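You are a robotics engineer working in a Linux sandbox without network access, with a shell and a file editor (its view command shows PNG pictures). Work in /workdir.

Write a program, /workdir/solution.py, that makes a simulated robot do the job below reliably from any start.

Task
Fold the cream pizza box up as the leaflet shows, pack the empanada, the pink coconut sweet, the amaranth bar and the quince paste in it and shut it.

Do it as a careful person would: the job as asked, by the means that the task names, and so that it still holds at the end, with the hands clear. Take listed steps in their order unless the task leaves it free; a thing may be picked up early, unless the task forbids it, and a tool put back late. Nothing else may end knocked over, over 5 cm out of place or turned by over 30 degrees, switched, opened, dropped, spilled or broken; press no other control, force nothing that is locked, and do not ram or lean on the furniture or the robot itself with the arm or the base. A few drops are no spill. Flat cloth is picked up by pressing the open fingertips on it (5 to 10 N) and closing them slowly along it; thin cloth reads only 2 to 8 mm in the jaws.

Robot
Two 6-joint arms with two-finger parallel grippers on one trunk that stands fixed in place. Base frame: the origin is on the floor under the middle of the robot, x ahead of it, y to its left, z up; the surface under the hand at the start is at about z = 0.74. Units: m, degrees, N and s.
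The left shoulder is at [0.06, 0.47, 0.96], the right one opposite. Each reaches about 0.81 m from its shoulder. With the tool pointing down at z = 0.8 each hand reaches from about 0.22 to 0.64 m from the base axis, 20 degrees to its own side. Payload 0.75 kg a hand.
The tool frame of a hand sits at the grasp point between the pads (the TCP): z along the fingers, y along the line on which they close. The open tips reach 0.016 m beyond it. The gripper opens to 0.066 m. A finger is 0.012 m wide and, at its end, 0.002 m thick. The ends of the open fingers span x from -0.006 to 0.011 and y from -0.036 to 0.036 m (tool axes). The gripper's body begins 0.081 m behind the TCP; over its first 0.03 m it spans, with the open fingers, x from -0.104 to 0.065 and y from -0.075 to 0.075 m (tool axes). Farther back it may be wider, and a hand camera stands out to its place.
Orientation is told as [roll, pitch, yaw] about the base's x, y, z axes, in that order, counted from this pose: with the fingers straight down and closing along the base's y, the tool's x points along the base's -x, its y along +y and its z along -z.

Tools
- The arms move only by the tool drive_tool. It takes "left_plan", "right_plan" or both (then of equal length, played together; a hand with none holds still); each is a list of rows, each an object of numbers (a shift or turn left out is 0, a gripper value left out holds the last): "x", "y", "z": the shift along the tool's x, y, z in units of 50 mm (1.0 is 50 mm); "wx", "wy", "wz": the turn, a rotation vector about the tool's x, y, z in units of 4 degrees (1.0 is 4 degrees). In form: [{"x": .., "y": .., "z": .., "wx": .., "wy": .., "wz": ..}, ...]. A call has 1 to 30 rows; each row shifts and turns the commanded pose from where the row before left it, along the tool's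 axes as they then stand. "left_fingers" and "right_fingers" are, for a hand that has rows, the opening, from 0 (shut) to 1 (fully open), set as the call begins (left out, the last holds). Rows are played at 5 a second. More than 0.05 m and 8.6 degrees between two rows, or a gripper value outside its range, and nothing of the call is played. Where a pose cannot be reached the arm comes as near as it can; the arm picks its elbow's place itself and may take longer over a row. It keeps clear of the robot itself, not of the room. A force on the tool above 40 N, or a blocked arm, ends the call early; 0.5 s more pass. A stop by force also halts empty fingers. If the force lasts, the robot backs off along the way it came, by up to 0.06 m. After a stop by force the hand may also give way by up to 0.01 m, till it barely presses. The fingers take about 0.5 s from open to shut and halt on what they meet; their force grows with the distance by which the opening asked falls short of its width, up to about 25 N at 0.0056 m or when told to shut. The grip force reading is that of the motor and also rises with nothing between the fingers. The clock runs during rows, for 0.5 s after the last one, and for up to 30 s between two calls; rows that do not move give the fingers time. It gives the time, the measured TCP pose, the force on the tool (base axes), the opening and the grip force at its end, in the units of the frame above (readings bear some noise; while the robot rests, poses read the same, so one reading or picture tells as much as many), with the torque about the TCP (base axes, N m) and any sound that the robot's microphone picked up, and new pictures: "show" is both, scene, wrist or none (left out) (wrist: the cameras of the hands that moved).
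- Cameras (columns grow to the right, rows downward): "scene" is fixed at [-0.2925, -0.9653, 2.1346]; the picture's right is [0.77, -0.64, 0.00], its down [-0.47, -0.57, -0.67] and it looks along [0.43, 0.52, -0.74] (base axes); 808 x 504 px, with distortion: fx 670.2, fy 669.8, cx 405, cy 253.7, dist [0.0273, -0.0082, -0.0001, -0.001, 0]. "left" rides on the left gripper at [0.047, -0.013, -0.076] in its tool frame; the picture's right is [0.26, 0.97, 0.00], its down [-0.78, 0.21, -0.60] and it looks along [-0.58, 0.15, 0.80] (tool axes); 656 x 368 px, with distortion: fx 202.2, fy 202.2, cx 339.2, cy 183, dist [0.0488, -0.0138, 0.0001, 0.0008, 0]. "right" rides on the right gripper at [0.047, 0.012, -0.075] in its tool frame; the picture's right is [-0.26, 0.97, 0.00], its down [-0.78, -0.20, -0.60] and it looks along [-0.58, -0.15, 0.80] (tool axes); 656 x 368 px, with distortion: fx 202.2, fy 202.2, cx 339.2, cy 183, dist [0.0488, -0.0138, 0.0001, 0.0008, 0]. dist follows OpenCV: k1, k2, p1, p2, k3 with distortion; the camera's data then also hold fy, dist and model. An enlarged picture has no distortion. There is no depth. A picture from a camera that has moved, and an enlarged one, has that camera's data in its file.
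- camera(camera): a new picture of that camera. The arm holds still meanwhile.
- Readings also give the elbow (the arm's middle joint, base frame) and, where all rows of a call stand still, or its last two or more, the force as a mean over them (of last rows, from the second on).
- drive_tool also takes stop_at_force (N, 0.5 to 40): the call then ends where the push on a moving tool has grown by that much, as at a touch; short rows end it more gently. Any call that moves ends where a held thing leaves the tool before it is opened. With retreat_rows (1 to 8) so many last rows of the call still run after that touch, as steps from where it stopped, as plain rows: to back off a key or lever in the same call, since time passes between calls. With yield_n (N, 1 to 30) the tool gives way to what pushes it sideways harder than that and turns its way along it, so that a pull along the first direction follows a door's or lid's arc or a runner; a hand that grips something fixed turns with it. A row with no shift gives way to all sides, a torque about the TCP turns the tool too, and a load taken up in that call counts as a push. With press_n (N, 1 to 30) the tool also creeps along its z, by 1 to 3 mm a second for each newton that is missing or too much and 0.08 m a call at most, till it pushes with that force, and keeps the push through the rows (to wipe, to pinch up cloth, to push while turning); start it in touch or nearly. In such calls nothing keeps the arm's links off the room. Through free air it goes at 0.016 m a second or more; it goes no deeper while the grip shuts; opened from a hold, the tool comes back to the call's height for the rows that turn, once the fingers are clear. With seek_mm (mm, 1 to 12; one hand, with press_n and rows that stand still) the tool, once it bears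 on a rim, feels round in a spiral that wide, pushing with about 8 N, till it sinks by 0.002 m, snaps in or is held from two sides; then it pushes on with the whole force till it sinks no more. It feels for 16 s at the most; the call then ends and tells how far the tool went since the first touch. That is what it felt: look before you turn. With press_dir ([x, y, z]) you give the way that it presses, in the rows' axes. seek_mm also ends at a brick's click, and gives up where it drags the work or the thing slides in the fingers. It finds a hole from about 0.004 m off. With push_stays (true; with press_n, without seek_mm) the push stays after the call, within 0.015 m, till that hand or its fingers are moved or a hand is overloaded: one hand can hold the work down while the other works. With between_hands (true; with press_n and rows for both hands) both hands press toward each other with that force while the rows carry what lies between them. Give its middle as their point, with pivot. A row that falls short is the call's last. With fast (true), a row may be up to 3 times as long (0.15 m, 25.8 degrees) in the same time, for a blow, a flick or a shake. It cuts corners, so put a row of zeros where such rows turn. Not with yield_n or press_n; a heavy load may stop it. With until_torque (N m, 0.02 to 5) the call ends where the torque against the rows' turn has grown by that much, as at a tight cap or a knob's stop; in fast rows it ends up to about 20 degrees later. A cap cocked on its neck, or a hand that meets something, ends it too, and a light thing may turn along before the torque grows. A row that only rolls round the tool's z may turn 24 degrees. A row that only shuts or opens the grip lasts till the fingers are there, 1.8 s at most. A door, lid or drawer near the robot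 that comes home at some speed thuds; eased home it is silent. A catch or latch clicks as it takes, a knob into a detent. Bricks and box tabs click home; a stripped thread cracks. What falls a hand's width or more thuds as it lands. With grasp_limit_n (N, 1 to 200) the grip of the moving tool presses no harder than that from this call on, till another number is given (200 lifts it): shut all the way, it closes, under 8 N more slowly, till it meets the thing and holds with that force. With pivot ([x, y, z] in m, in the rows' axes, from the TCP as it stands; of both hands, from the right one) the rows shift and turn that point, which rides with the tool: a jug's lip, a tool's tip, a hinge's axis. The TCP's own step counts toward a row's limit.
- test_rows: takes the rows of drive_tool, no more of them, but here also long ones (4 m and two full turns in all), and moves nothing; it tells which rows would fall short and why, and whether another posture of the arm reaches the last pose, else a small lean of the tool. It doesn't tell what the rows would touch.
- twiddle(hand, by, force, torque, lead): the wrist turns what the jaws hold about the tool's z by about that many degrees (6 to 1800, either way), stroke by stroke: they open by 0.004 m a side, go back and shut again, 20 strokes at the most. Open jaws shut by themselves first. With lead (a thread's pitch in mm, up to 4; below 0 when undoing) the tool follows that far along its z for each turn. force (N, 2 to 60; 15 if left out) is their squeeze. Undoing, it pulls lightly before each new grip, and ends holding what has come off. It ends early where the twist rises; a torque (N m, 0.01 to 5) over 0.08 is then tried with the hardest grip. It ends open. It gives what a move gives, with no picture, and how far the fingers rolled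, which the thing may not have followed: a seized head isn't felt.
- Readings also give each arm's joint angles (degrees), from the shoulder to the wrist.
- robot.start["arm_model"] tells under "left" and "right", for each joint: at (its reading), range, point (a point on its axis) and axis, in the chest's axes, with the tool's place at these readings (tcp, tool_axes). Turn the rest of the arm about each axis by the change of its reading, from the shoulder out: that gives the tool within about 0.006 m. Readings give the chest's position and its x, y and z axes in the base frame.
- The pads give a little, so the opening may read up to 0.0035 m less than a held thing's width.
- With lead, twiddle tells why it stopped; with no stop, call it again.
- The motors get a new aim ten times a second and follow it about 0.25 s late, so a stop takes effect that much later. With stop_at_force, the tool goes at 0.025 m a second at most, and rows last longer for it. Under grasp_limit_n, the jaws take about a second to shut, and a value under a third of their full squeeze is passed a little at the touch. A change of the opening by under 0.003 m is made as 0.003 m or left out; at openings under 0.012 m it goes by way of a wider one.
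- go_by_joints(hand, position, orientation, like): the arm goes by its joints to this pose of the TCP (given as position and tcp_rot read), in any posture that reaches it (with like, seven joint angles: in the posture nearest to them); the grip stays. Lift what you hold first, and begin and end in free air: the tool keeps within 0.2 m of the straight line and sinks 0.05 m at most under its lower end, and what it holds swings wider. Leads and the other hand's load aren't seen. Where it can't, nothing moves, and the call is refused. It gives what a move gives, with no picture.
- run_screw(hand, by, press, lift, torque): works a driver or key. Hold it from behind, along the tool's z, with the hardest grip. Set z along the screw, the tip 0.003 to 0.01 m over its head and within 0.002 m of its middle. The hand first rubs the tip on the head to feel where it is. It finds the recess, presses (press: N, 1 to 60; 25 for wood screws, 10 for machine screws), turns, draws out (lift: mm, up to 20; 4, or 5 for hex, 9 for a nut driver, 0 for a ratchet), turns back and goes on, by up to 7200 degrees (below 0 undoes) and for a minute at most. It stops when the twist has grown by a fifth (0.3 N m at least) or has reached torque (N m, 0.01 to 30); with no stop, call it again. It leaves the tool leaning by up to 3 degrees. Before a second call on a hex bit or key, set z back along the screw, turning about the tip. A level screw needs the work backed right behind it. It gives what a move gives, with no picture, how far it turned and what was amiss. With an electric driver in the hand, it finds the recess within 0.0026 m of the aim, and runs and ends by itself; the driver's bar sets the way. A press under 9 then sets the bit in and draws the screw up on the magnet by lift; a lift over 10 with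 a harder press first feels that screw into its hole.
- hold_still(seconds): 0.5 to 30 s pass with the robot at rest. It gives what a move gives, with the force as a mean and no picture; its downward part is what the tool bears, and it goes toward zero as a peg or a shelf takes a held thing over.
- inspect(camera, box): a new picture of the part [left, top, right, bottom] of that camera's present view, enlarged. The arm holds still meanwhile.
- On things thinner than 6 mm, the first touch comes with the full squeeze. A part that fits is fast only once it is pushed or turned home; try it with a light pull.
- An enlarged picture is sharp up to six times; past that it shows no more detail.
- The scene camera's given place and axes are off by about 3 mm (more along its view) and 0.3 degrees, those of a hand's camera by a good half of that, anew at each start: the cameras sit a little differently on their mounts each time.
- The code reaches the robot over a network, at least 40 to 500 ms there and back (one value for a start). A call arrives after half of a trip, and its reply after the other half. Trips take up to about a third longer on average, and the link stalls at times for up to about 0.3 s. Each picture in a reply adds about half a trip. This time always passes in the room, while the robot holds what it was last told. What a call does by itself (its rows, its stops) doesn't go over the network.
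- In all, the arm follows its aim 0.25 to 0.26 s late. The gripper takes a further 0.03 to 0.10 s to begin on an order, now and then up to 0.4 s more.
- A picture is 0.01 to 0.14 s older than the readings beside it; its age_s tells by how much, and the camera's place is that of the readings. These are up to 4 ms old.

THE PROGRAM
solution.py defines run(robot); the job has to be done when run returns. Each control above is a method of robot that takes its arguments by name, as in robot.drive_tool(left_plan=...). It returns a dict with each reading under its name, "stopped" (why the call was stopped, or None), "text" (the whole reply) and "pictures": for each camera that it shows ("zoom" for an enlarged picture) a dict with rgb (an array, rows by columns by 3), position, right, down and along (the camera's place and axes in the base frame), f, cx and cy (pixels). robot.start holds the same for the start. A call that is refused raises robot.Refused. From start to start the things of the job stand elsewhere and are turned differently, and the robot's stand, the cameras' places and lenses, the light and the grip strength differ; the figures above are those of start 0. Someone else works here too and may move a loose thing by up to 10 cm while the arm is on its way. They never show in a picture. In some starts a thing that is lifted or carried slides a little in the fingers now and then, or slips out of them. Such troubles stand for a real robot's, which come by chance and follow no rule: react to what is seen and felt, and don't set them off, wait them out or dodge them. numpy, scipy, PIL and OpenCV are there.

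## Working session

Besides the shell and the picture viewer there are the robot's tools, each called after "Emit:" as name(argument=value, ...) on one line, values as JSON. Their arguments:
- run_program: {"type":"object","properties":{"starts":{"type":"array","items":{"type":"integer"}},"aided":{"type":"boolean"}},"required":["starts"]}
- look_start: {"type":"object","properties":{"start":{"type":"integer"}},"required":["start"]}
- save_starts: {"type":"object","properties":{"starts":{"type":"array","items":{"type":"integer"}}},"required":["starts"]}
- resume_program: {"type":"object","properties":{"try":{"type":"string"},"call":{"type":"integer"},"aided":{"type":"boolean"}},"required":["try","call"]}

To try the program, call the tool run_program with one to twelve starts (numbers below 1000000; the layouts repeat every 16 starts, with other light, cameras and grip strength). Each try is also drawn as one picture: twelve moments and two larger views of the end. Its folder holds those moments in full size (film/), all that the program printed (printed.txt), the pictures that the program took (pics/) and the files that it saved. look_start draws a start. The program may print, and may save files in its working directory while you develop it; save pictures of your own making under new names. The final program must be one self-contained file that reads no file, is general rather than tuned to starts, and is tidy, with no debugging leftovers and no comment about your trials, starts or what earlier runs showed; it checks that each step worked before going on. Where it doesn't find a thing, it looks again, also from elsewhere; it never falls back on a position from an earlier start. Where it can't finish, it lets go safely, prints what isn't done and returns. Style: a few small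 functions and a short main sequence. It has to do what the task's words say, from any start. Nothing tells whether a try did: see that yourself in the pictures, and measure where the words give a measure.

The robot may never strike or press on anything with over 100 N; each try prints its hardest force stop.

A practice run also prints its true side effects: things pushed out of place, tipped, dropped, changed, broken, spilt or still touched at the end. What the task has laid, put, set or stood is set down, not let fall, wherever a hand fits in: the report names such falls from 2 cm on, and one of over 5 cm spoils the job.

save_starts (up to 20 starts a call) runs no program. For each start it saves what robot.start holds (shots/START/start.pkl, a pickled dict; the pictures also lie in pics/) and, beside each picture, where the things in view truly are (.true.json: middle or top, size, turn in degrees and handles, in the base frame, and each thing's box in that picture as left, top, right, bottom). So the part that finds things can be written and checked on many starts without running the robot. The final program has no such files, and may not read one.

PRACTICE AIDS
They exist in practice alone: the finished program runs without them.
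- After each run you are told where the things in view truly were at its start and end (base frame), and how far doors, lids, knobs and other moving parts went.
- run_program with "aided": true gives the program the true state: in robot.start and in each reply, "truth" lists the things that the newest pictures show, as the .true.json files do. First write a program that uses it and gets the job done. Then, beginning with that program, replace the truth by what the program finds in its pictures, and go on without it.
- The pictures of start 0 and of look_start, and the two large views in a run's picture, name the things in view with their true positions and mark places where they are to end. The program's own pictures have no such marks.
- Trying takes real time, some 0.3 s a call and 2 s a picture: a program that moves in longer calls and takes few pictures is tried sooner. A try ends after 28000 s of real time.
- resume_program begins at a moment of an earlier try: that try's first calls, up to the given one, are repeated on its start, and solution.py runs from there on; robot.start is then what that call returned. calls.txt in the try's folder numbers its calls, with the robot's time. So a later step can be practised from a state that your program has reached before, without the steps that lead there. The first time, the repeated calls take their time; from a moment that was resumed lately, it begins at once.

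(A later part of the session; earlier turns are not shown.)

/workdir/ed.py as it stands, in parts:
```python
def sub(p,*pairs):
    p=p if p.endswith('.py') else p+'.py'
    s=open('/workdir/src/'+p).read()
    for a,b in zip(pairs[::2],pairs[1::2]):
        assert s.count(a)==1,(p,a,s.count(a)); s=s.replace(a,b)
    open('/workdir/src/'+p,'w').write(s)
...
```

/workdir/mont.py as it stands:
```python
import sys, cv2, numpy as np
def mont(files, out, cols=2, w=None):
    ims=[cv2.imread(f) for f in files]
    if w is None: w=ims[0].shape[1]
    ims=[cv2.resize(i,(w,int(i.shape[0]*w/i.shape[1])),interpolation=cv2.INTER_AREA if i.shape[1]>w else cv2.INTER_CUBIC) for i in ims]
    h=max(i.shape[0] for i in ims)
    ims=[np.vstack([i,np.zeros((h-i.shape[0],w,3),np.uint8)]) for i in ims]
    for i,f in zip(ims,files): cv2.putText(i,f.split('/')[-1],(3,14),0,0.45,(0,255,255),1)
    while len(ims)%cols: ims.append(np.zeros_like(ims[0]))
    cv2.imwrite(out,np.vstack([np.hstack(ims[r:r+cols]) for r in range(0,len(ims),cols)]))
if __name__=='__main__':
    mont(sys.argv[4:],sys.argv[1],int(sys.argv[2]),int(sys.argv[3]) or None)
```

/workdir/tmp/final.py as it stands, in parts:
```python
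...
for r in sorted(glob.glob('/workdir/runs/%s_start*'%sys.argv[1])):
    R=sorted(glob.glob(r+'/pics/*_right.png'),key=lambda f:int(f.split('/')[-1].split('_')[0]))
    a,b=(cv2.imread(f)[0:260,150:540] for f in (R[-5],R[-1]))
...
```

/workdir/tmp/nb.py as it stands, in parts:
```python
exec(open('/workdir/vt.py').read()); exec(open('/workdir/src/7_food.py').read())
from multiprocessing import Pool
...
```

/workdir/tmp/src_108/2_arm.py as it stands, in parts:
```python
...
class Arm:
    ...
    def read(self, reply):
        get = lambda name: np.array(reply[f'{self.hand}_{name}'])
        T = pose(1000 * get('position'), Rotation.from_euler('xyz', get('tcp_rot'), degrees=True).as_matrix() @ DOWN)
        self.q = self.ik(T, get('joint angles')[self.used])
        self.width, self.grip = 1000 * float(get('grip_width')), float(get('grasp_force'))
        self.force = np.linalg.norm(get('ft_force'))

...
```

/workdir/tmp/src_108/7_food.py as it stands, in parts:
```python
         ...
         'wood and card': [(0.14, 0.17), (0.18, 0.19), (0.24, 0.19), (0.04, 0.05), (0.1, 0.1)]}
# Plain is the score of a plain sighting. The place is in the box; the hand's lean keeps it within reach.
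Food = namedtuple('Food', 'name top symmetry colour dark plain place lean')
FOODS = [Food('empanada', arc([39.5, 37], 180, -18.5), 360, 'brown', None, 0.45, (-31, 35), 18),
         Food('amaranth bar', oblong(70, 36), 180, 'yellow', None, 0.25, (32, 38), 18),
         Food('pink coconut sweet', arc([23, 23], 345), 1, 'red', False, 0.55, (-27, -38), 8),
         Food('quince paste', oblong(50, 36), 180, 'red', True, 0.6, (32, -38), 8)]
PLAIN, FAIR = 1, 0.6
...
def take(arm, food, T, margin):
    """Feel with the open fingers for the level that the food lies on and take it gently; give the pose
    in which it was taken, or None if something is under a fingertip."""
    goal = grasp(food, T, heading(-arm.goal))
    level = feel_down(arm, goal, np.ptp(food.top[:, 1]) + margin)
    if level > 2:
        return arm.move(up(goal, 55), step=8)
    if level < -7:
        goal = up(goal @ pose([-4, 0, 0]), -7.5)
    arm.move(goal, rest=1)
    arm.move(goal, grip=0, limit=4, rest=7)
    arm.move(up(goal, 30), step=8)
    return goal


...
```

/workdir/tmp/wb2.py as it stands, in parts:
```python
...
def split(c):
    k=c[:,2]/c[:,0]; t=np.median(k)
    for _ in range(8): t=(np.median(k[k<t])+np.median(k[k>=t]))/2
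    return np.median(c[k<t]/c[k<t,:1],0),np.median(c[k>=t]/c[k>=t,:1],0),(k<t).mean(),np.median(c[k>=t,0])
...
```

Emit:
resume_program(try="109_start283", call=917)

```text
start 283: the program ran to its end; ended at 1629 s after 48 calls; force stops 0; side effects: none; picture: runs/114_start283/film.png
truly, at the start (base frame, m): cream pizza box middle [0.382, 0.055, 0.741], turned 52.0 degrees; empanada middle [0.377, -0.336, 0.759], turned 178.0 degrees; cream pizza box inside top [0.381, 0.056, 0.743], turned 52.0 degrees; pink coconut sweet middle [0.374, -0.249, 0.759], turned 88.0 degrees; amaranth bar middle [0.477, -0.253, 0.758], turned 174.0 degrees; quince paste middle [0.48, -0.337, 0.758], turned -178.0 degrees; cream pizza box left side middle [0.316, -0.028, 0.741], turned to 0.0 degrees (shut 90.0, open 0.0); cream pizza box left back ear middle [0.23, 0.041, 0.741], turned to 0.0 degrees (shut 90.0, open 0.0); cream pizza box back wall middle [0.295, 0.124, 0.741], turned to -0.0 degrees (shut 90.0, open 0.0); cream pizza box left front ear middle [0.405, -0.098, 0.741], turned to -0.0 degrees (shut 90.0, open 0.0); cream pizza box front wall middle [0.469, -0.014, 0.741], turned to -0.0 degrees (shut 90.0, open 0.0); cream pizza box left lid wing middle [0.15, 0.117, 0.741], turned to 0.0 degrees (shut 90.0, open 0.0); sweets board middle [0.427, -0.293, 0.744], turned 88.0 degrees; cream pizza box wall top middle [0.491, -0.031, 0.741], turned to -0.0 degrees (shut 90.0, open 0.0); cream pizza box lid middle [0.212, 0.19, 0.741], turned to -0.0 degrees (shut 90.0, open 0.0); cream pizza box right side middle [0.448, 0.138, 0.741], turned to -0.0 degrees (shut 90.0, open 0.0)
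truly, at the end (base frame, m): cream pizza box middle [0.386, -0.055, 0.741], turned 1.0 degrees; empanada middle [0.353, -0.02, 0.753], turned -89.0 degrees; cream pizza box inside top [0.386, -0.054, 0.743], turned 1.0 degrees; pink coconut sweet middle [0.359, -0.092, 0.753], turned 179.0 degrees; amaranth bar middle [0.415, -0.019, 0.752], turned -89.0 degrees; quince paste middle [0.485, -0.336, 0.758], turned 180.0 degrees; sweets board middle [0.428, -0.293, 0.744], turned 88.0 degrees; cream pizza box lid flap middle [0.382, 0.163, 0.92], turned to 60.0 degrees (shut 90.0, open 0.0); cream pizza box front wall middle [0.387, -0.142, 0.766], turned to 89.4 degrees (shut 90.0, open 0.0); cream pizza box wall top middle [0.387, -0.139, 0.791], turned to 87.7 degrees (shut 90.0, open 0.0); cream pizza box inner wall middle [0.387, -0.135, 0.767], turned to 91.5 degrees (shut 90.0, open 0.0); cream pizza box left lid wing middle [0.307, 0.105, 0.853], turned to 93.0 degrees (shut 90.0, open 0.0); cream pizza box lid middle [0.383, 0.119, 0.838], turned to 8.0 degrees (shut 90.0, open 0.0); cream pizza box right lid wing middle [0.458, 0.107, 0.853], turned to 95.7 degrees (shut 90.0, open 0.0); cream pizza box right side middle [0.468, -0.054, 0.766], turned to 89.3 degrees (shut 90.0, open 0.0); cream pizza box left side middle [0.304, -0.057, 0.766], turned to 89.9 degrees (shut 90.0, open 0.0)
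truly, parts that move: cream pizza box left side turns from 90 (shut) to 0 (open) degrees: 0 at the start, 0 to 89.9 on the way, 89.9 at the end; cream pizza box left back ear turns from 90 (shut) to 0 (open) degrees: 0 at the start, 0 to 0 on the way, 0 at the end; cream pizza box back wall turns from 90 (shut) to 0 (open) degrees: -0 at the start, -0 to -0 on the way, -0 at the end; cream pizza box left front ear turns from 90 (shut) to 0 (open) degrees: -0 at the start, -0 to -0 on the way, -0 at the end; cream pizza box front wall turns from 90 (shut) to 0 (open) degrees: -0 at the start, -0 to 89.4 on the way, 89.4 at the end; cream pizza box left lid wing turns from 90 (shut) to 0 (open) degrees: 0 at the start, 0 to 93 on the way, 93 at the end; cream pizza box wall top turns from 90 (shut) to 0 (open) degrees: -0 at the start, -0 to 87.7 on the way, 87.7 at the end; cream pizza box lid turns from 90 (shut) to 0 (open) degrees: -0 at the start, -0 to 8 on the way, 8 at the end
2:31.7/2.5 2:31.7/2.4 2:31.7/2.7 2:31.7/3.0 2:31.4/2.4 2:31.4/2.7 2:31.4/3.0 2:29.4/4.2 2:32.0/1.5 2:31.7/1.2 2:28.4/4.6 2:28.1/5.0 1:31.4/1.6 1:31.7/1.1 1:32.0/0.8 1:31.4/1.1 1:32.0/0.9 1:32.3/0.9 1:31.7/0.9 1:32.0/1.1 1:32.0/0.6 1:31.4/1.9 1:31.7/1.1 1:32.0/1.4 [0.4808, -0.3375, 0.7775]
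```

```bash
cd /workdir && python3 - <<'E'
import glob,re,collections
# per dev run: width/force of the four grips and of the carry that followed
n=0
for f in sorted(glob.glob('runs/*/trace.txt'))[-60:]:
    L=open(f).read().split('\n'); out=[]
    for i,l in enumerate(L):
        if re.search(r' take:\d+ r8 ',l):
            w=[re.search(r' w([\d.]+) g(\d+)',x) for x in L[i:i+5]]
            if all(w): out.append('%s/%s>%s'%(w[0][1],w[0][2],min(float(x[1]) for x in w)))
    if out: print(f[5:17],*out)
E
```

```text
089_start6/t 35.5/5>35.5 35.4/4>35.4 35.0/3>35.0 34.7/5>34.7 45.1/4>45.1 45.1/6>45.1 31.3/3>0.0 31.3/3>0.0 30.4/4>0.0 31.6/3>0.0 30.9/3>30.8
089_start7/t 34.8/4>34.8 34.8/4>34.8 34.8/3>34.8 34.3/5>34.3 45.0/4>45.0 30.4/4>30.4 30.9/3>30.9
090_start10/ 35.4/3>35.4 35.0/4>35.0 35.0/2>35.0 34.3/4>34.3 35.4/3>35.4 35.4/3>35.4 34.3/5>34.3 34.7/3>34.7 44.2/5>44.2 44.5/2>44.5
090_start11/ 35.2/4>35.2 35.2/4>35.2 34.5/6>34.5 34.5/5>34.5 35.5/3>35.5 35.1/5>35.1 34.5/5>34.5 35.2/4>34.9 44.7/2>44.7 45.1/4>44.9
090_start2/t 35.0/5>35.0 36.1/3>35.9 35.0/4>35.0 60.3/0>60.3 35.0/3>35.0 35.2/4>35.2 35.2/4>35.2 34.8/4>34.8 18.5/3>18.5 44.9/4>44.9
090_start5/t 35.3/4>35.3 35.5/4>35.5 34.7/4>34.7 34.7/5>34.7 35.5/4>35.5 35.5/4>35.5 34.7/5>34.7 34.7/5>34.7 45.2/3>45.2 43.6/3>43.6
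090_start6/t 35.5/4>35.5 35.4/4>35.4 34.7/4>34.7 34.7/4>34.7 35.4/4>35.4 35.9/3>35.7 35.0/3>35.0 18.4/3>18.4 44.2/5>44.2 45.2/4>45.1
090_start7/t 35.1/4>35.1 34.6/4>34.6 34.8/3>34.8 36.7/5>35.1 35.1/3>35.1 35.9/3>34.3 34.3/5>34.3 18.2/4>18.2 45.0/5>45.0
090_start8/t 35.0/4>35.0 36.4/4>36.1 34.4/6>34.4 36.7/4>35.0 35.0/5>35.0 35.8/3>35.6 34.7/4>34.7 34.7/4>34.7 45.1/4>45.1 44.8/5>44.2
090_start9/t 34.8/4>34.8 35.4/3>35.1 34.6/5>34.6 61.6/0>61.6 39.5/3>35.4 34.8/4>34.8 34.8/4>34.8 34.8/3>34.8 34.6/5>34.6 45.0/3>45.0 20.8/2>20.0
091_start12/ 35.3/4>35.3 35.0/4>35.0 34.8/5>34.8 35.0/4>35.0 35.5/3>35.5 35.3/3>35.3 34.8/4>34.8 35.3/3>35.3 45.1/6>45.1 43.0/5>43.0
091_start13/ 35.0/4>35.0 35.1/4>35.1 35.0/3>35.0 34.9/5>34.9 35.1/4>35.1 44.1/5>44.1 45.2/4>45.2
091_start14/ 35.0/5>35.0 35.0/4>35.0 35.0/3>35.0 34.6/4>34.6 35.0/4>35.0 35.7/2>33.8 35.0/3>35.0 34.2/5>34.2 44.5/4>44.5 44.8/4>44.8
091_start15/ 35.2/4>35.2 35.1/4>35.1 34.7/5>34.7 34.7/5>34.7 35.2/4>35.2 34.9/4>34.9 35.1/3>35.1 34.9/4>34.9 44.2/5>43.7 43.0/4>36.9
091_start2/t 34.8/4>34.8 36.1/3>35.9 34.8/4>34.8 35.0/3>35.0 34.8/5>34.8 35.2/4>35.2 34.5/5>34.5 34.8/5>34.8 45.1/5>45.1
091_start7/t 34.8/4>34.8 35.1/3>35.1 34.3/5>34.3 18.2/4>18.2 34.6/4>34.6 36.1/3>34.8 17.7/6>17.7 45.0/4>45.0 45.0/5>45.0
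100_start257 35.0/5>35.0 34.4/6>34.4 0.4/0>0.4 44.8/4>44.8 31.2/3>31.2
100_start259 35.4/4>35.4 34.5/4>34.5 44.7/5>44.7 30.8/3>30.8
100_start260 34.8/4>34.8 34.8/4>34.8 44.4/4>44.4 30.4/4>30.4
100_start261 35.0/5>35.0 34.4/6>34.4 45.2/4>45.2 29.2/5>29.2
100_start262 35.5/4>35.5 34.5/5>34.5 44.9/4>44.5 29.5/4>29.5
100_start263 34.9/6>34.9 34.9/3>34.9 44.8/4>44.8 30.1/4>30.1
100_start264 35.0/5>35.0 34.4/6>34.4 44.8/4>44.8 31.1/3>31.1
100_start265 35.4/4>35.4 34.6/4>34.6 44.3/6>44.3 30.8/3>30.8
100_start266 35.0/4>35.0 34.8/5>34.8 45.1/4>45.1 29.8/4>29.8
100_start269 35.0/4>35.0 34.6/4>34.6 44.6/4>44.6 29.5/4>29.5
```

```bash
cd /workdir && cat > solution.py <<'E'
def run(robot):
    still = lambda n: [dict(x=0.0)] * n
    def show(tag, r):
        q = [t for t in r.get('truth', []) if 'quince' in t['name']]
        print(tag, r['right_grip_width'], r['right_grasp_force'], r['stopped'], [([round(1000 * (a - b)) for a, b in zip(t['centre'], r['right_position'])], t['yaw'], t['tilt']) for t in q])
    show('grip', robot.drive_tool(right_plan=still(8), right_fingers=0, grasp_limit_n=1.5, show='wrist'))
    show('lift', robot.drive_tool(right_plan=[dict(z=-0.16)] * 4, show='wrist'))
    for i in range(3):
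        robot.drive_tool(right_plan=[dict(z=-0.36)] * 2 + [dict(y=0.36, wz=1.5)] * 5 + [dict(x=0.36)] * 4 + [dict(x=-0.36)] * 4 + [dict(y=-0.36, wz=-1.5)] * 5 + [dict(z=0.36)] * 2)
        robot.hold_still(seconds=8)
        show('carry', robot.drive_tool(right_plan=still(1), show='wrist'))
E
R=runs/109_start299; awk '{printf "%s:%s:%s ", $1,int($2),substr($4,1,1)} END{print ""}' $R/calls.txt | cut -c2600-7000 | tr ' ' '\n' | grep -E ':(h|g)$' | tr '\n' ' '; ls $R/film; ls $R/pics/*_right.png | xargs -n1 basename | sort -n | tr '\n' ' ' | sed 's/_right.png//g'
```

```text
290:477:h 315:531:h 327:557:h 339:578:h 582:911:h 601:941:h 629:1000:h 662:1061:h 674:1080:g 675:1080:g 00_0s.png
01_64s.png
02_112s.png
03_175s.png
04_284s.png
05_443s.png
06_624s.png
07_812s.png
08_1001s.png
09_1245s.png
10_1540s.png
11_1821s.png
000 201 203 207 209 212 214 218 220 223 230 246 249 265 272 282 287 302 307 314 320 323 326 329 335 338 343 346 349 353 356 362 366 376 379 388 396 406 411 422 426 431 448 451 468 471 489 492 510 513 530 533 551 554 572 584 588 599 603 608 625 629 639 642 649 658 662 670 676 687 693 703 707 712 738 765 772 783 786 797 805 815 820 835 838 854 857 872 877 884 890 893 896 899 904 907 912 915 918 921 926 929 934 937 940 943 949 954 961 973 977 988 990 998 1001 1003 1015 1019 1021 1029 1031 1033 1035 1047 1050 1052 1060 1062 1064 1066 1079 1082 1084 1092 1094 1096 1098 1110 1113 1115 1123 1125 1127 1129 1133 1135 1137 1139 1143 1151 1161 1185 1187 
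```

Emit:
resume_program(try="109_start283", call=917, aided=true)

```text
start 283: the program ran to its end; ended at 1544 s after 11 calls; force stops 0; side effects: sweet quince is still touched; picture: runs/115_start283/film.png
truly, at the start (base frame, m): cream pizza box middle [0.382, 0.055, 0.741], turned 52.0 degrees; empanada middle [0.377, -0.336, 0.759], turned 178.0 degrees; cream pizza box inside top [0.381, 0.056, 0.743], turned 52.0 degrees; pink coconut sweet middle [0.374, -0.249, 0.759], turned 88.0 degrees; amaranth bar middle [0.477, -0.253, 0.758], turned 174.0 degrees; quince paste middle [0.48, -0.337, 0.758], turned -178.0 degrees; cream pizza box left side middle [0.316, -0.028, 0.741], turned to 0.0 degrees (shut 90.0, open 0.0); cream pizza box left back ear middle [0.23, 0.041, 0.741], turned to 0.0 degrees (shut 90.0, open 0.0); cream pizza box back wall middle [0.295, 0.124, 0.741], turned to -0.0 degrees (shut 90.0, open 0.0); cream pizza box left front ear middle [0.405, -0.098, 0.741], turned to -0.0 degrees (shut 90.0, open 0.0); cream pizza box front wall middle [0.469, -0.014, 0.741], turned to -0.0 degrees (shut 90.0, open 0.0); cream pizza box left lid wing middle [0.15, 0.117, 0.741], turned to 0.0 degrees (shut 90.0, open 0.0); sweets board middle [0.427, -0.293, 0.744], turned 88.0 degrees; cream pizza box wall top middle [0.491, -0.031, 0.741], turned to -0.0 degrees (shut 90.0, open 0.0); cream pizza box lid middle [0.212, 0.19, 0.741], turned to -0.0 degrees (shut 90.0, open 0.0); cream pizza box right side middle [0.448, 0.138, 0.741], turned to -0.0 degrees (shut 90.0, open 0.0)
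truly, at the end (base frame, m): cream pizza box middle [0.386, -0.055, 0.741], turned 1.0 degrees; empanada middle [0.353, -0.02, 0.753], turned -89.0 degrees; cream pizza box inside top [0.386, -0.054, 0.743], turned 1.0 degrees; pink coconut sweet middle [0.359, -0.092, 0.753], turned 179.0 degrees; amaranth bar middle [0.415, -0.019, 0.752], turned -89.0 degrees; quince paste middle [0.455, -0.326, 0.8], turned 179.0 degrees; sweets board middle [0.428, -0.293, 0.744], turned 88.0 degrees; cream pizza box lid flap middle [0.382, 0.163, 0.92], turned to 60.0 degrees (shut 90.0, open 0.0); cream pizza box wall top middle [0.387, -0.139, 0.791], turned to 87.7 degrees (shut 90.0, open 0.0); cream pizza box front wall middle [0.387, -0.142, 0.766], turned to 89.4 degrees (shut 90.0, open 0.0); cream pizza box inner wall middle [0.387, -0.135, 0.767], turned to 91.5 degrees (shut 90.0, open 0.0); cream pizza box left lid wing middle [0.307, 0.105, 0.853], turned to 93.0 degrees (shut 90.0, open 0.0); cream pizza box lid middle [0.383, 0.119, 0.838], turned to 8.0 degrees (shut 90.0, open 0.0); cream pizza box right side middle [0.468, -0.054, 0.766], turned to 89.3 degrees (shut 90.0, open 0.0); cream pizza box right lid wing middle [0.458, 0.107, 0.853], turned to 95.7 degrees (shut 90.0, open 0.0); cream pizza box left side middle [0.304, -0.057, 0.766], turned to 89.9 degrees (shut 90.0, open 0.0)
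truly, parts that move: cream pizza box left side turns from 90 (shut) to 0 (open) degrees: 0 at the start, 0 to 89.9 on the way, 89.9 at the end; cream pizza box left back ear turns from 90 (shut) to 0 (open) degrees: 0 at the start, 0 to 0 on the way, 0 at the end; cream pizza box back wall turns from 90 (shut) to 0 (open) degrees: -0 at the start, -0 to -0 on the way, -0 at the end; cream pizza box left front ear turns from 90 (shut) to 0 (open) degrees: -0 at the start, -0 to -0 on the way, -0 at the end; cream pizza box front wall turns from 90 (shut) to 0 (open) degrees: -0 at the start, -0 to 89.4 on the way, 89.4 at the end; cream pizza box left lid wing turns from 90 (shut) to 0 (open) degrees: 0 at the start, 0 to 93 on the way, 93 at the end; cream pizza box wall top turns from 90 (shut) to 0 (open) degrees: -0 at the start, -0 to 87.7 on the way, 87.7 at the end; cream pizza box lid turns from 90 (shut) to 0 (open) degrees: -0 at the start, -0 to 8 on the way, 8 at the end
grip 0.0317 2.5 None [([2, 0, -12], 179.0, 0)]
lift 0.0317 2.1 None [([2, 1, -12], 179.0, 0)]
carry 0.0317 2.4 None [([2, 1, -12], 179.0, 1)]
carry 0.0317 2.7 None [([2, 1, -12], 179.0, 1)]
carry 0.0317 2.3 None [([2, 2, -12], 179.0, 1)]
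```

```bash
cd /workdir && cp tmp/solution_108.py solution.py && R=runs/109_start299/pics; python3 mont.py tmp/i299.png 4 400 $R/{426,431,448,451,468,471,489,492,510,513,530,533,551,554,572,584,588,599,603,625}_right.png; sed -n '385,600p' runs/109_start299/calls.txt | awk '{printf "%s:%s ", int($2),substr($4,1,1)} END{print ""}'
```

```text
639:c 639:c 641:d 642:d 643:d 645:d 647:d 648:d 649:d 651:d 654:d 655:d 656:d 658:d 659:d 660:d 660:c 660:c 663:d 663:c 663:c 665:d 667:d 667:d 669:d 671:d 673:d 674:d 676:d 678:d 679:d 680:d 681:d 683:d 685:d 685:d 686:c 686:c 688:d 688:c 688:c 690:d 692:d 693:d 694:d 696:d 698:d 699:d 700:d 703:d 704:d 705:d 706:d 708:d 710:d 710:d 710:c 711:c 713:d 713:c 713:c 715:d 717:d 717:d 719:d 721:d 722:d 724:d 726:d 728:d 729:d 731:d 732:d 734:d 735:d 736:d 736:c 736:c 738:d 738:c 739:c 740:d 742:d 743:d 745:d 746:d 748:d 749:d 751:d 754:d 755:d 756:d 757:d 759:d 761:d 761:d 761:c 762:c 764:d 764:c 764:c 766:d 768:d 768:d 770:d 772:d 773:d 776:d 777:d 780:d 781:d 782:d 783:d 785:d 786:d 787:d 787:c 787:c 790:d 790:c 790:c 792:d 793:d 794:d 796:d 798:d 799:d 801:d 802:d 805:d 806:d 807:d 808:d 810:d 811:d 812:d 812:c 812:c 814:d 816:d 817:d 819:d 820:d 827:d 829:d 834:d 837:d 837:c 837:c 840:d 845:d 845:c 845:c 848:d 849:d 850:d 851:d 852:d 853:d 854:d 855:d 855:c 855:c 857:d 859:d 860:c 860:c 863:d 864:d 865:d 868:d 869:c 869:c 871:d 872:d 873:d 875:d 877:d 878:d 879:d 881:d 883:d 884:d 886:d 887:d 889:d 890:d 891:d 891:c 891:c 893:d 899:d 899:c 899:c 901:d 902:d 907:d 911:h 914:d 915:d 916:d 916:c 916:c 919:d 919:c 919:c 921:d 923:d 925:d 926:d 929:d 929:c 929:c 930:d 932:d 937:d 
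```

View /workdir/tmp/i299.png

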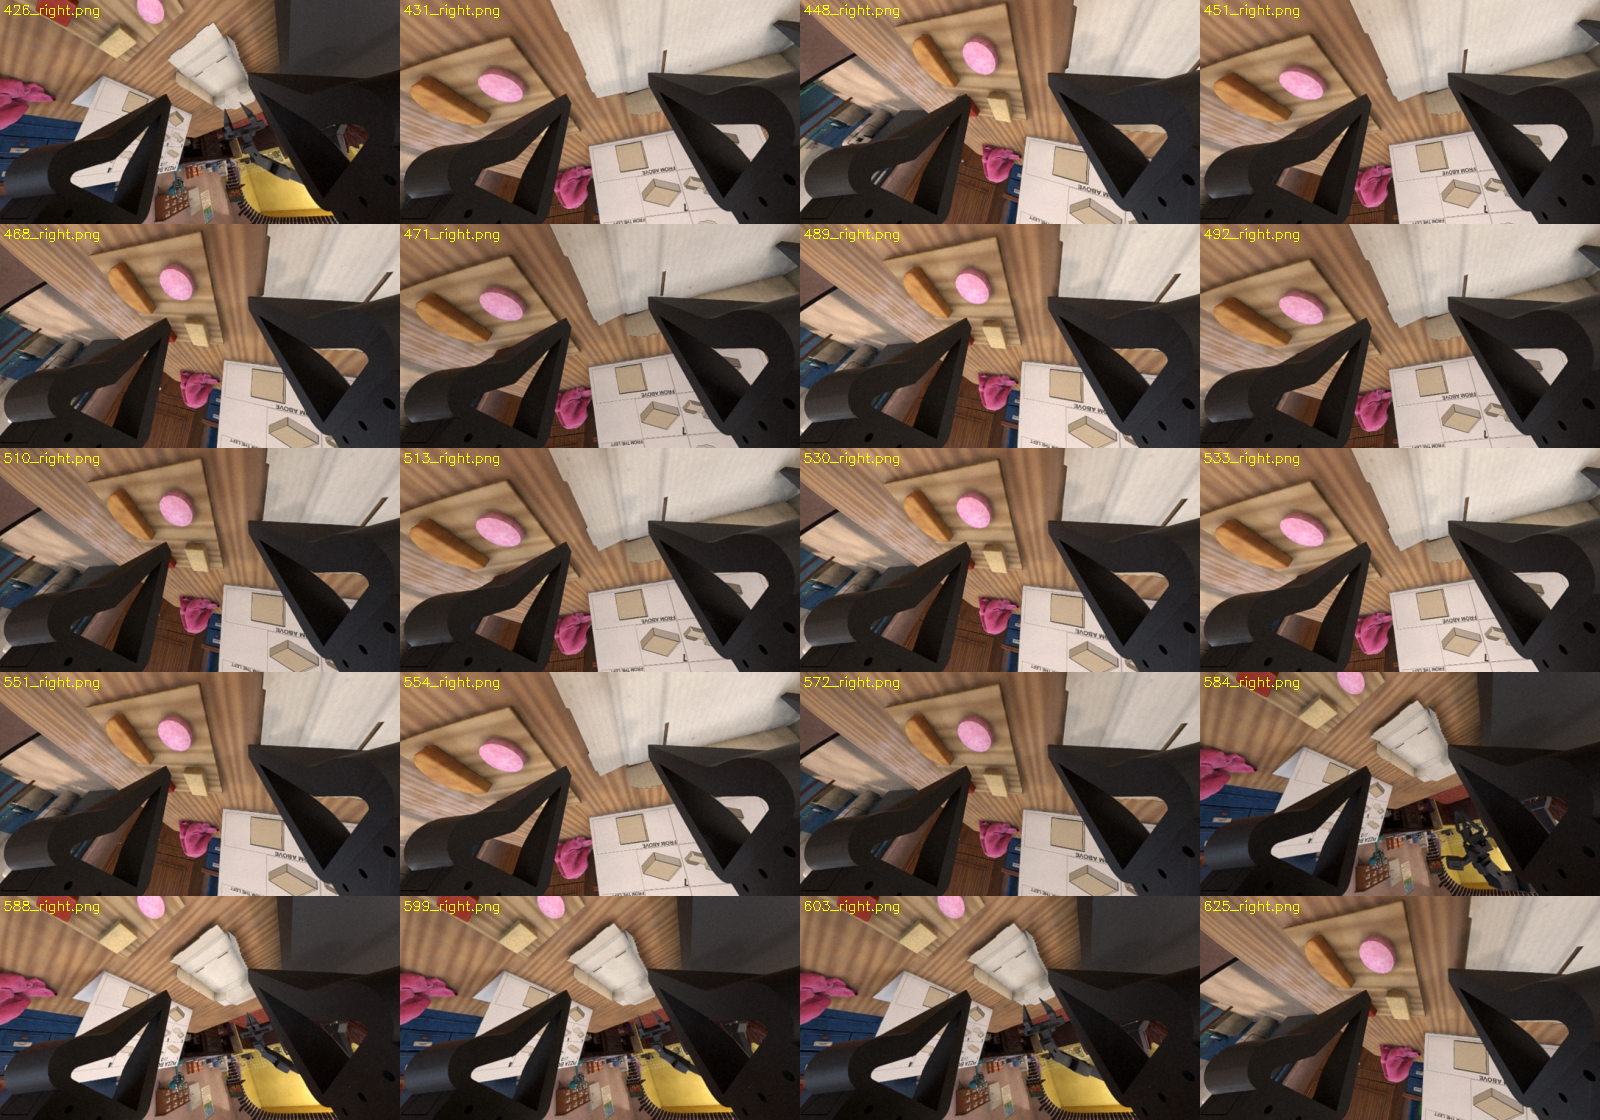

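```bash
cd /workdir && cat > tmp/e.py <<'E'
from ed import *
sub('7_food.py',
"""# Plain is the score of a plain sighting. The place is in the box; the hand's lean keeps it within reach.
Food = namedtuple('Food', 'name top symmetry colour dark plain place lean')""",
"""# Plain is the score of a plain sighting. The place is in the box; the hand's lean keeps it within reach.
# The squeeze, in N, is well above the food's weight and well below what dents it.
Food = namedtuple('Food', 'name top symmetry colour dark plain place lean squeeze')""",
"(-31, 35), 18)", "(-31, 35), 18, 3)",
"(32, 38), 18)", "(32, 38), 18, 3)",
"(-27, -38), 8)", "(-27, -38), 8, 3)",
"(32, -38), 8)", "(32, -38), 8, 1.5)",
"grip=0, limit=4, rest=7", "grip=0, limit=food.squeeze, rest=7")
E
PYTHONPATH=. python3 tmp/e.py && ./b.sh && diff tmp/solution_108.py solution.py; cp solution.py tmp/solution_116.py; cp -r src tmp/src_116; grep -n "limit=" solution.py | cut -c1-150
```

```text
19:56:29
1246,1250c1246,1251
< Food = namedtuple('Food', 'name top symmetry colour dark plain place lean')
< FOODS = [Food('empanada', arc([39.5, 37], 180, -18.5), 360, 'brown', None, 0.45, (-31, 35), 18),
<          Food('amaranth bar', oblong(70, 36), 180, 'yellow', None, 0.25, (32, 38), 18),
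<          Food('pink coconut sweet', arc([23, 23], 345), 1, 'red', False, 0.55, (-27, -38), 8),
<          Food('quince paste', oblong(50, 36), 180, 'red', True, 0.6, (32, -38), 8)]
---
> # The squeeze, in N, is well above the food's weight and well below what dents it.
> Food = namedtuple('Food', 'name top symmetry colour dark plain place lean squeeze')
> FOODS = [Food('empanada', arc([39.5, 37], 180, -18.5), 360, 'brown', None, 0.45, (-31, 35), 18, 3),
>          Food('amaranth bar', oblong(70, 36), 180, 'yellow', None, 0.25, (32, 38), 18, 3),
>          Food('pink coconut sweet', arc([23, 23], 345), 1, 'red', False, 0.55, (-27, -38), 8, 3),
>          Food('quince paste', oblong(50, 36), 180, 'red', True, 0.6, (32, -38), 8, 1.5)]
1366c1367
<     arm.move(goal, grip=0, limit=4, rest=7)
---
>     arm.move(goal, grip=0, limit=food.squeeze, rest=7)
232:    def move(self, path, step=25, rate=6, grip=None, limit=None, push=None, rest=0):
826:    approach(arm, box, lambda: at(10), 120, grip=opening, limit=200)
882:        approach(arm, box, lambda: at(apply(box.T, np.r_[spot[:2], 0]), 13), 120, grip=0, limit=200)
924:    approach(arm, box, lambda: at(roll, 66, edge[1] + 10), 100, grip=66, limit=limit)
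1016:    approach(arm, box, lambda: at(box[ear], 46, 22, 62), 100, grip=46, limit=8)
1037:    approach(arm, box, lambda: at((114, 30), 33), grip=40, limit=200)
1059:    approach(arm, box, lambda: at(first() + [36, 40], 30, 0), 120, grip=66, limit=12)
1071:            arm.move(at(spot + lag, lean, opening=opening), step=4, rate=3, grip=opening - 1, limit=200, push=-force * Z, rest=1)
1077:    arm.move(at((1.5 + lag[0] / 2, 14), -4, opening=8), grip=0, limit=12, push=-10 * Z, rest=3)
1088:    approach(left, box, lambda: at(75, -70, 20), 90, grip=0, limit=200)
1096:                right.move(right.goal, grip=0, limit=limit, push=-helping * Z, rest=2)
1109:    arm.move(arm.goal, grip=30, limit=200, rest=2)
1134:    approach(arm, box, lambda: at(start, 55, 0), grip=36, limit=200)
1163:    approach(arm, box, lambda: away(60, 20), 210, grip=0, limit=200)
1203:    approach(right, box, lambda: corner(68, box['flap'] + 28, 14, 66)[0], 180, grip=66, limit=200)
1367:    arm.move(goal, grip=0, limit=food.squeeze, rest=7)
1642:            arm.move(arm.T, grip=arm.width + 20, limit=200, rest=2)
```

Emit:
run_program(starts=[283,302,303,304,305,306,307,308,309,310,311,312])

```text
start 283: the program ran to its end; ended at 1636 s after 975 calls; force stops 1, the hardest at 40 N; side effects: none; picture: runs/116_start283/film.png
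truly, at the start (base frame, m): cream pizza box middle [0.382, 0.055, 0.741], turned 52.0 degrees; empanada middle [0.377, -0.336, 0.759], turned 178.0 degrees; cream pizza box inside top [0.381, 0.056, 0.743], turned 52.0 degrees; pink coconut sweet middle [0.374, -0.249, 0.759], turned 88.0 degrees; amaranth bar middle [0.477, -0.253, 0.758], turned 174.0 degrees; quince paste middle [0.48, -0.337, 0.758], turned -178.0 degrees; cream pizza box left side middle [0.316, -0.028, 0.741], turned to 0.0 degrees (shut 90.0, open 0.0); cream pizza box left back ear middle [0.23, 0.041, 0.741], turned to 0.0 degrees (shut 90.0, open 0.0); cream pizza box back wall middle [0.295, 0.124, 0.741], turned to -0.0 degrees (shut 90.0, open 0.0); cream pizza box left front ear middle [0.405, -0.098, 0.741], turned to -0.0 degrees (shut 90.0, open 0.0); cream pizza box front wall middle [0.469, -0.014, 0.741], turned to -0.0 degrees (shut 90.0, open 0.0); cream pizza box left lid wing middle [0.15, 0.117, 0.741], turned to 0.0 degrees (shut 90.0, open 0.0); sweets board middle [0.427, -0.293, 0.744], turned 88.0 degrees; cream pizza box wall top middle [0.491, -0.031, 0.741], turned to -0.0 degrees (shut 90.0, open 0.0); cream pizza box lid middle [0.212, 0.19, 0.741], turned to -0.0 degrees (shut 90.0, open 0.0); cream pizza box right side middle [0.448, 0.138, 0.741], turned to -0.0 degrees (shut 90.0, open 0.0)
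truly, at the end (base frame, m): cream pizza box inside top [0.391, -0.058, 0.743], turned 1.0 degrees; cream pizza box wall top middle [0.393, -0.143, 0.791], turned to 86.3 degrees (shut 90.0, open 0.0); cream pizza box front wall middle [0.393, -0.146, 0.766], turned to 89.4 degrees (shut 90.0, open 0.0); cream pizza box lid flap middle [0.393, -0.135, 0.769], turned to 86.8 degrees (shut 90.0, open 0.0); sweets board middle [0.428, -0.293, 0.744], turned 88.0 degrees; cream pizza box left lid wing middle [0.314, -0.057, 0.771], turned to 91.1 degrees (shut 90.0, open 0.0); cream pizza box left side middle [0.309, -0.062, 0.766], turned to 89.3 degrees (shut 90.0, open 0.0); cream pizza box lid middle [0.391, -0.053, 0.79], turned to 92.9 degrees (shut 90.0, open 0.0); cream pizza box right lid wing middle [0.467, -0.054, 0.771], turned to 93.7 degrees (shut 90.0, open 0.0); cream pizza box right side middle [0.473, -0.058, 0.766], turned to 89.3 degrees (shut 90.0, open 0.0); cream pizza box back wall middle [0.389, 0.028, 0.766], turned to 87.5 degrees (shut 90.0, open 0.0)
truly, parts that move: cream pizza box left side turns from 90 (shut) to 0 (open) degrees: 0 at the start, 0 to 140.5 on the way, 89.3 at the end; cream pizza box left back ear turns from 90 (shut) to 0 (open) degrees: 0 at the start, -12.5 to 151 on the way, 89.4 at the end; cream pizza box back wall turns from 90 (shut) to 0 (open) degrees: -0 at the start, -0.1 to 90.5 on the way, 87.5 at the end; cream pizza box left front ear turns from 90 (shut) to 0 (open) degrees: -0 at the start, -20.5 to 138.2 on the way, 89.6 at the end; cream pizza box front wall turns from 90 (shut) to 0 (open) degrees: -0 at the start, -0.1 to 90.6 on the way, 89.4 at the end; cream pizza box left lid wing turns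 from 90 (shut) to 0 (open) degrees: 0 at the start, 0 to 155 on the way, 91.1 at the end; cream pizza box wall top turns from 90 (shut) to 0 (open) degrees: -0 at the start, -0 to 88 on the way, 86.3 at the end; cream pizza box lid turns from 90 (shut) to 0 (open) degrees: -0 at the start, -0.6 to 92.9 on the way, 92.9 at the end
fold_lid_panels: the left hand was stopped
The box is folded, packed and shut.

start 302: the program ran to its end; ended at 1480 s after 873 calls; force stops 0; side effects: none; picture: runs/116_start302/film.png
truly, at the start (base frame, m): cream pizza box middle [0.423, 0.105, 0.741], turned -15.0 degrees; empanada middle [0.554, -0.321, 0.759], turned -60.0 degrees; cream pizza box inside top [0.423, 0.107, 0.743], turned -15.0 degrees; pink coconut sweet middle [0.482, -0.37, 0.759], turned -150.0 degrees; amaranth bar middle [0.432, -0.28, 0.758], turned -64.0 degrees; quince paste middle [0.501, -0.233, 0.758], turned -56.0 degrees; cream pizza box left front ear middle [0.291, 0.025, 0.741], turned to -0.0 degrees (shut 90.0, open 0.0); cream pizza box front wall middle [0.394, -0.002, 0.741], turned to -0.0 degrees (shut 90.0, open 0.0); cream pizza box wall top middle [0.386, -0.029, 0.741], turned to -0.0 degrees (shut 90.0, open 0.0); sweets board middle [0.492, -0.301, 0.744], turned -150.0 degrees; cream pizza box left side middle [0.321, 0.133, 0.741], turned to 0.0 degrees (shut 90.0, open 0.0); cream pizza box inner wall middle [0.379, -0.056, 0.741], turned to 0.0 degrees (shut 90.0, open 0.0); cream pizza box right front ear middle [0.496, -0.031, 0.741], turned to -0.0 degrees (shut 90.0, open 0.0); cream pizza box right side middle [0.525, 0.077, 0.741], turned to 0.0 degrees (shut 90.0, open 0.0); cream pizza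 box left back ear middle [0.35, 0.24, 0.741], turned to 0.0 degrees (shut 90.0, open 0.0); cream pizza box back wall middle [0.452, 0.212, 0.741], turned to -0.0 degrees (shut 90.0, open 0.0)
truly, at the end (base frame, m): cream pizza box inside top [0.396, -0.061, 0.743], turned 2.0 degrees; cream pizza box wall top middle [0.399, -0.146, 0.791], turned to 88.3 degrees (shut 90.0, open 0.0); cream pizza box front wall middle [0.399, -0.15, 0.766], turned to 89.4 degrees (shut 90.0, open 0.0); cream pizza box lid flap middle [0.399, -0.138, 0.769], turned to 86.7 degrees (shut 90.0, open 0.0); cream pizza box left lid wing middle [0.32, -0.062, 0.771], turned to 92.2 degrees (shut 90.0, open 0.0); cream pizza box left side middle [0.314, -0.066, 0.766], turned to 89.3 degrees (shut 90.0, open 0.0); cream pizza box lid middle [0.396, -0.056, 0.79], turned to 93.0 degrees (shut 90.0, open 0.0); sweets board middle [0.492, -0.301, 0.744], turned -151.0 degrees; cream pizza box right lid wing middle [0.473, -0.056, 0.771], turned to 89.8 degrees (shut 90.0, open 0.0); cream pizza box right side middle [0.478, -0.06, 0.766], turned to 89.6 degrees (shut 90.0, open 0.0); cream pizza box back wall middle [0.393, 0.025, 0.766], turned to 87.5 degrees (shut 90.0, open 0.0)
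truly, parts that move: cream pizza box left front ear turns from 90 (shut) to 0 (open) degrees: -0 at the start, -25.1 to 137.7 on the way, 89.6 at the end; cream pizza box front wall turns from 90 (shut) to 0 (open) degrees: -0 at the start, -0.1 to 90.6 on the way, 89.4 at the end; cream pizza box wall top turns from 90 (shut) to 0 (open) degrees: -0 at the start, -0 to 90.1 on the way, 88.3 at the end; cream pizza box left side turns from 90 (shut) to 0 (open) degrees: 0 at the start, 0 to 139.3 on the way, 89.3 at the end; cream pizza box inner wall turns from 90 (shut) to 0 (open) degrees: 0 at the start, -0.1 to 145.4 on the way, 90.8 at the end; cream pizza box right front ear turns from 90 (shut) to 0 (open) degrees: -0 at the start, -20.6 to 138.4 on the way, 89.6 at the end; cream pizza box right side turns from 90 (shut) to 0 (open) degrees: 0 at the start, 0 to 141.5 on the way, 89.6 at the end; cream pizza box left back ear turns from 90 (shut) to 0 (open) degrees: 0 at the start, -9.8 to 150.9 on the way, 89.4 at the end
The box is folded, packed and shut.

start 303: the program ran to its end; ended at 1603 s after 891 calls; force stops 0; side effects: none; picture: runs/116_start303/film.png
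truly, at the start (base frame, m): cream pizza box middle [0.432, 0.029, 0.741], turned 24.0 degrees; empanada middle [0.419, -0.283, 0.759], turned 46.0 degrees; cream pizza box inside top [0.431, 0.03, 0.743], turned 24.0 degrees; pink coconut sweet middle [0.486, -0.339, 0.759], turned -44.0 degrees; amaranth bar middle [0.414, -0.413, 0.758], turned 42.0 degrees; quince paste middle [0.349, -0.359, 0.758], turned 50.0 degrees; cream pizza box left side middle [0.335, -0.015, 0.741], turned to 0.0 degrees (shut 90.0, open 0.0); cream pizza box left back ear middle [0.29, 0.086, 0.741], turned to 0.0 degrees (shut 90.0, open 0.0); cream pizza box left front ear middle [0.382, -0.117, 0.741], turned to -0.0 degrees (shut 90.0, open 0.0); cream pizza box back wall middle [0.386, 0.13, 0.741], turned to -0.0 degrees (shut 90.0, open 0.0); sweets board middle [0.418, -0.349, 0.744], turned -44.0 degrees; cream pizza box front wall middle [0.478, -0.073, 0.741], turned to -0.0 degrees (shut 90.0, open 0.0); cream pizza box left lid wing middle [0.253, 0.19, 0.741], turned to 0.0 degrees (shut 90.0, open 0.0); cream pizza box wall top middle [0.489, -0.098, 0.741], turned to -0.0 degrees (shut 90.0, open 0.0); cream pizza box inner wall middle [0.501, -0.123, 0.741], turned to 0.0 degrees (shut 90.0, open 0.0); cream pizza box lid middle [0.342, 0.227, 0.741], turned to -0.0 degrees (shut 90.0, open 0.0)
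truly, at the end (base frame, m): cream pizza box inside top [0.401, -0.048, 0.743], turned 3.0 degrees; cream pizza box wall top middle [0.405, -0.133, 0.791], turned to 88.5 degrees (shut 90.0, open 0.0); cream pizza box front wall middle [0.405, -0.137, 0.766], turned to 89.4 degrees (shut 90.0, open 0.0); cream pizza box lid flap middle [0.404, -0.125, 0.769], turned to 86.7 degrees (shut 90.0, open 0.0); cream pizza box inner wall middle [0.404, -0.13, 0.767], turned to 90.7 degrees (shut 90.0, open 0.0); sweets board middle [0.418, -0.349, 0.744], turned -44.0 degrees; cream pizza box left lid wing middle [0.325, -0.05, 0.771], turned to 93.2 degrees (shut 90.0, open 0.0); cream pizza box left side middle [0.319, -0.054, 0.766], turned to 90.3 degrees (shut 90.0, open 0.0); cream pizza box lid middle [0.4, -0.043, 0.79], turned to 93.0 degrees (shut 90.0, open 0.0); cream pizza box right lid wing middle [0.476, -0.042, 0.771], turned to 92.8 degrees (shut 90.0, open 0.0); cream pizza box right side middle [0.482, -0.046, 0.766], turned to 89.4 degrees (shut 90.0, open 0.0); cream pizza box back wall middle [0.397, 0.038, 0.766], turned to 87.5 degrees (shut 90.0, open 0.0)
truly, parts that move: cream pizza box left side turns from 90 (shut) to 0 (open) degrees: 0 at the start, 0 to 138.6 on the way, 90.3 at the end; cream pizza box left back ear turns from 90 (shut) to 0 (open) degrees: 0 at the start, -8.5 to 153 on the way, 89.5 at the end; cream pizza box left front ear turns from 90 (shut) to 0 (open) degrees: -0 at the start, -22.7 to 132.2 on the way, 89.6 at the end; cream pizza box back wall turns from 90 (shut) to 0 (open) degrees: -0 at the start, -0.1 to 90.5 on the way, 87.5 at the end; cream pizza box front wall turns from 90 (shut) to 0 (open) degrees: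 -0 at the start, -0.1 to 90.6 on the way, 89.4 at the end; cream pizza box left lid wing turns from 90 (shut) to 0 (open) degrees: 0 at the start, 0 to 157.3 on the way, 93.2 at the end; cream pizza box wall top turns from 90 (shut) to 0 (open) degrees: -0 at the start, -0 to 90.3 on the way, 88.5 at the end; cream pizza box inner wall turns from 90 (shut) to 0 (open) degrees: 0 at the start, 0 to 146.5 on the way, 90.7 at the end
The box is folded, packed and shut.

start 304: the program ran to its end; ended at 1492 s after 862 calls; force stops 0; side effects: none; picture: runs/116_start304/film.png
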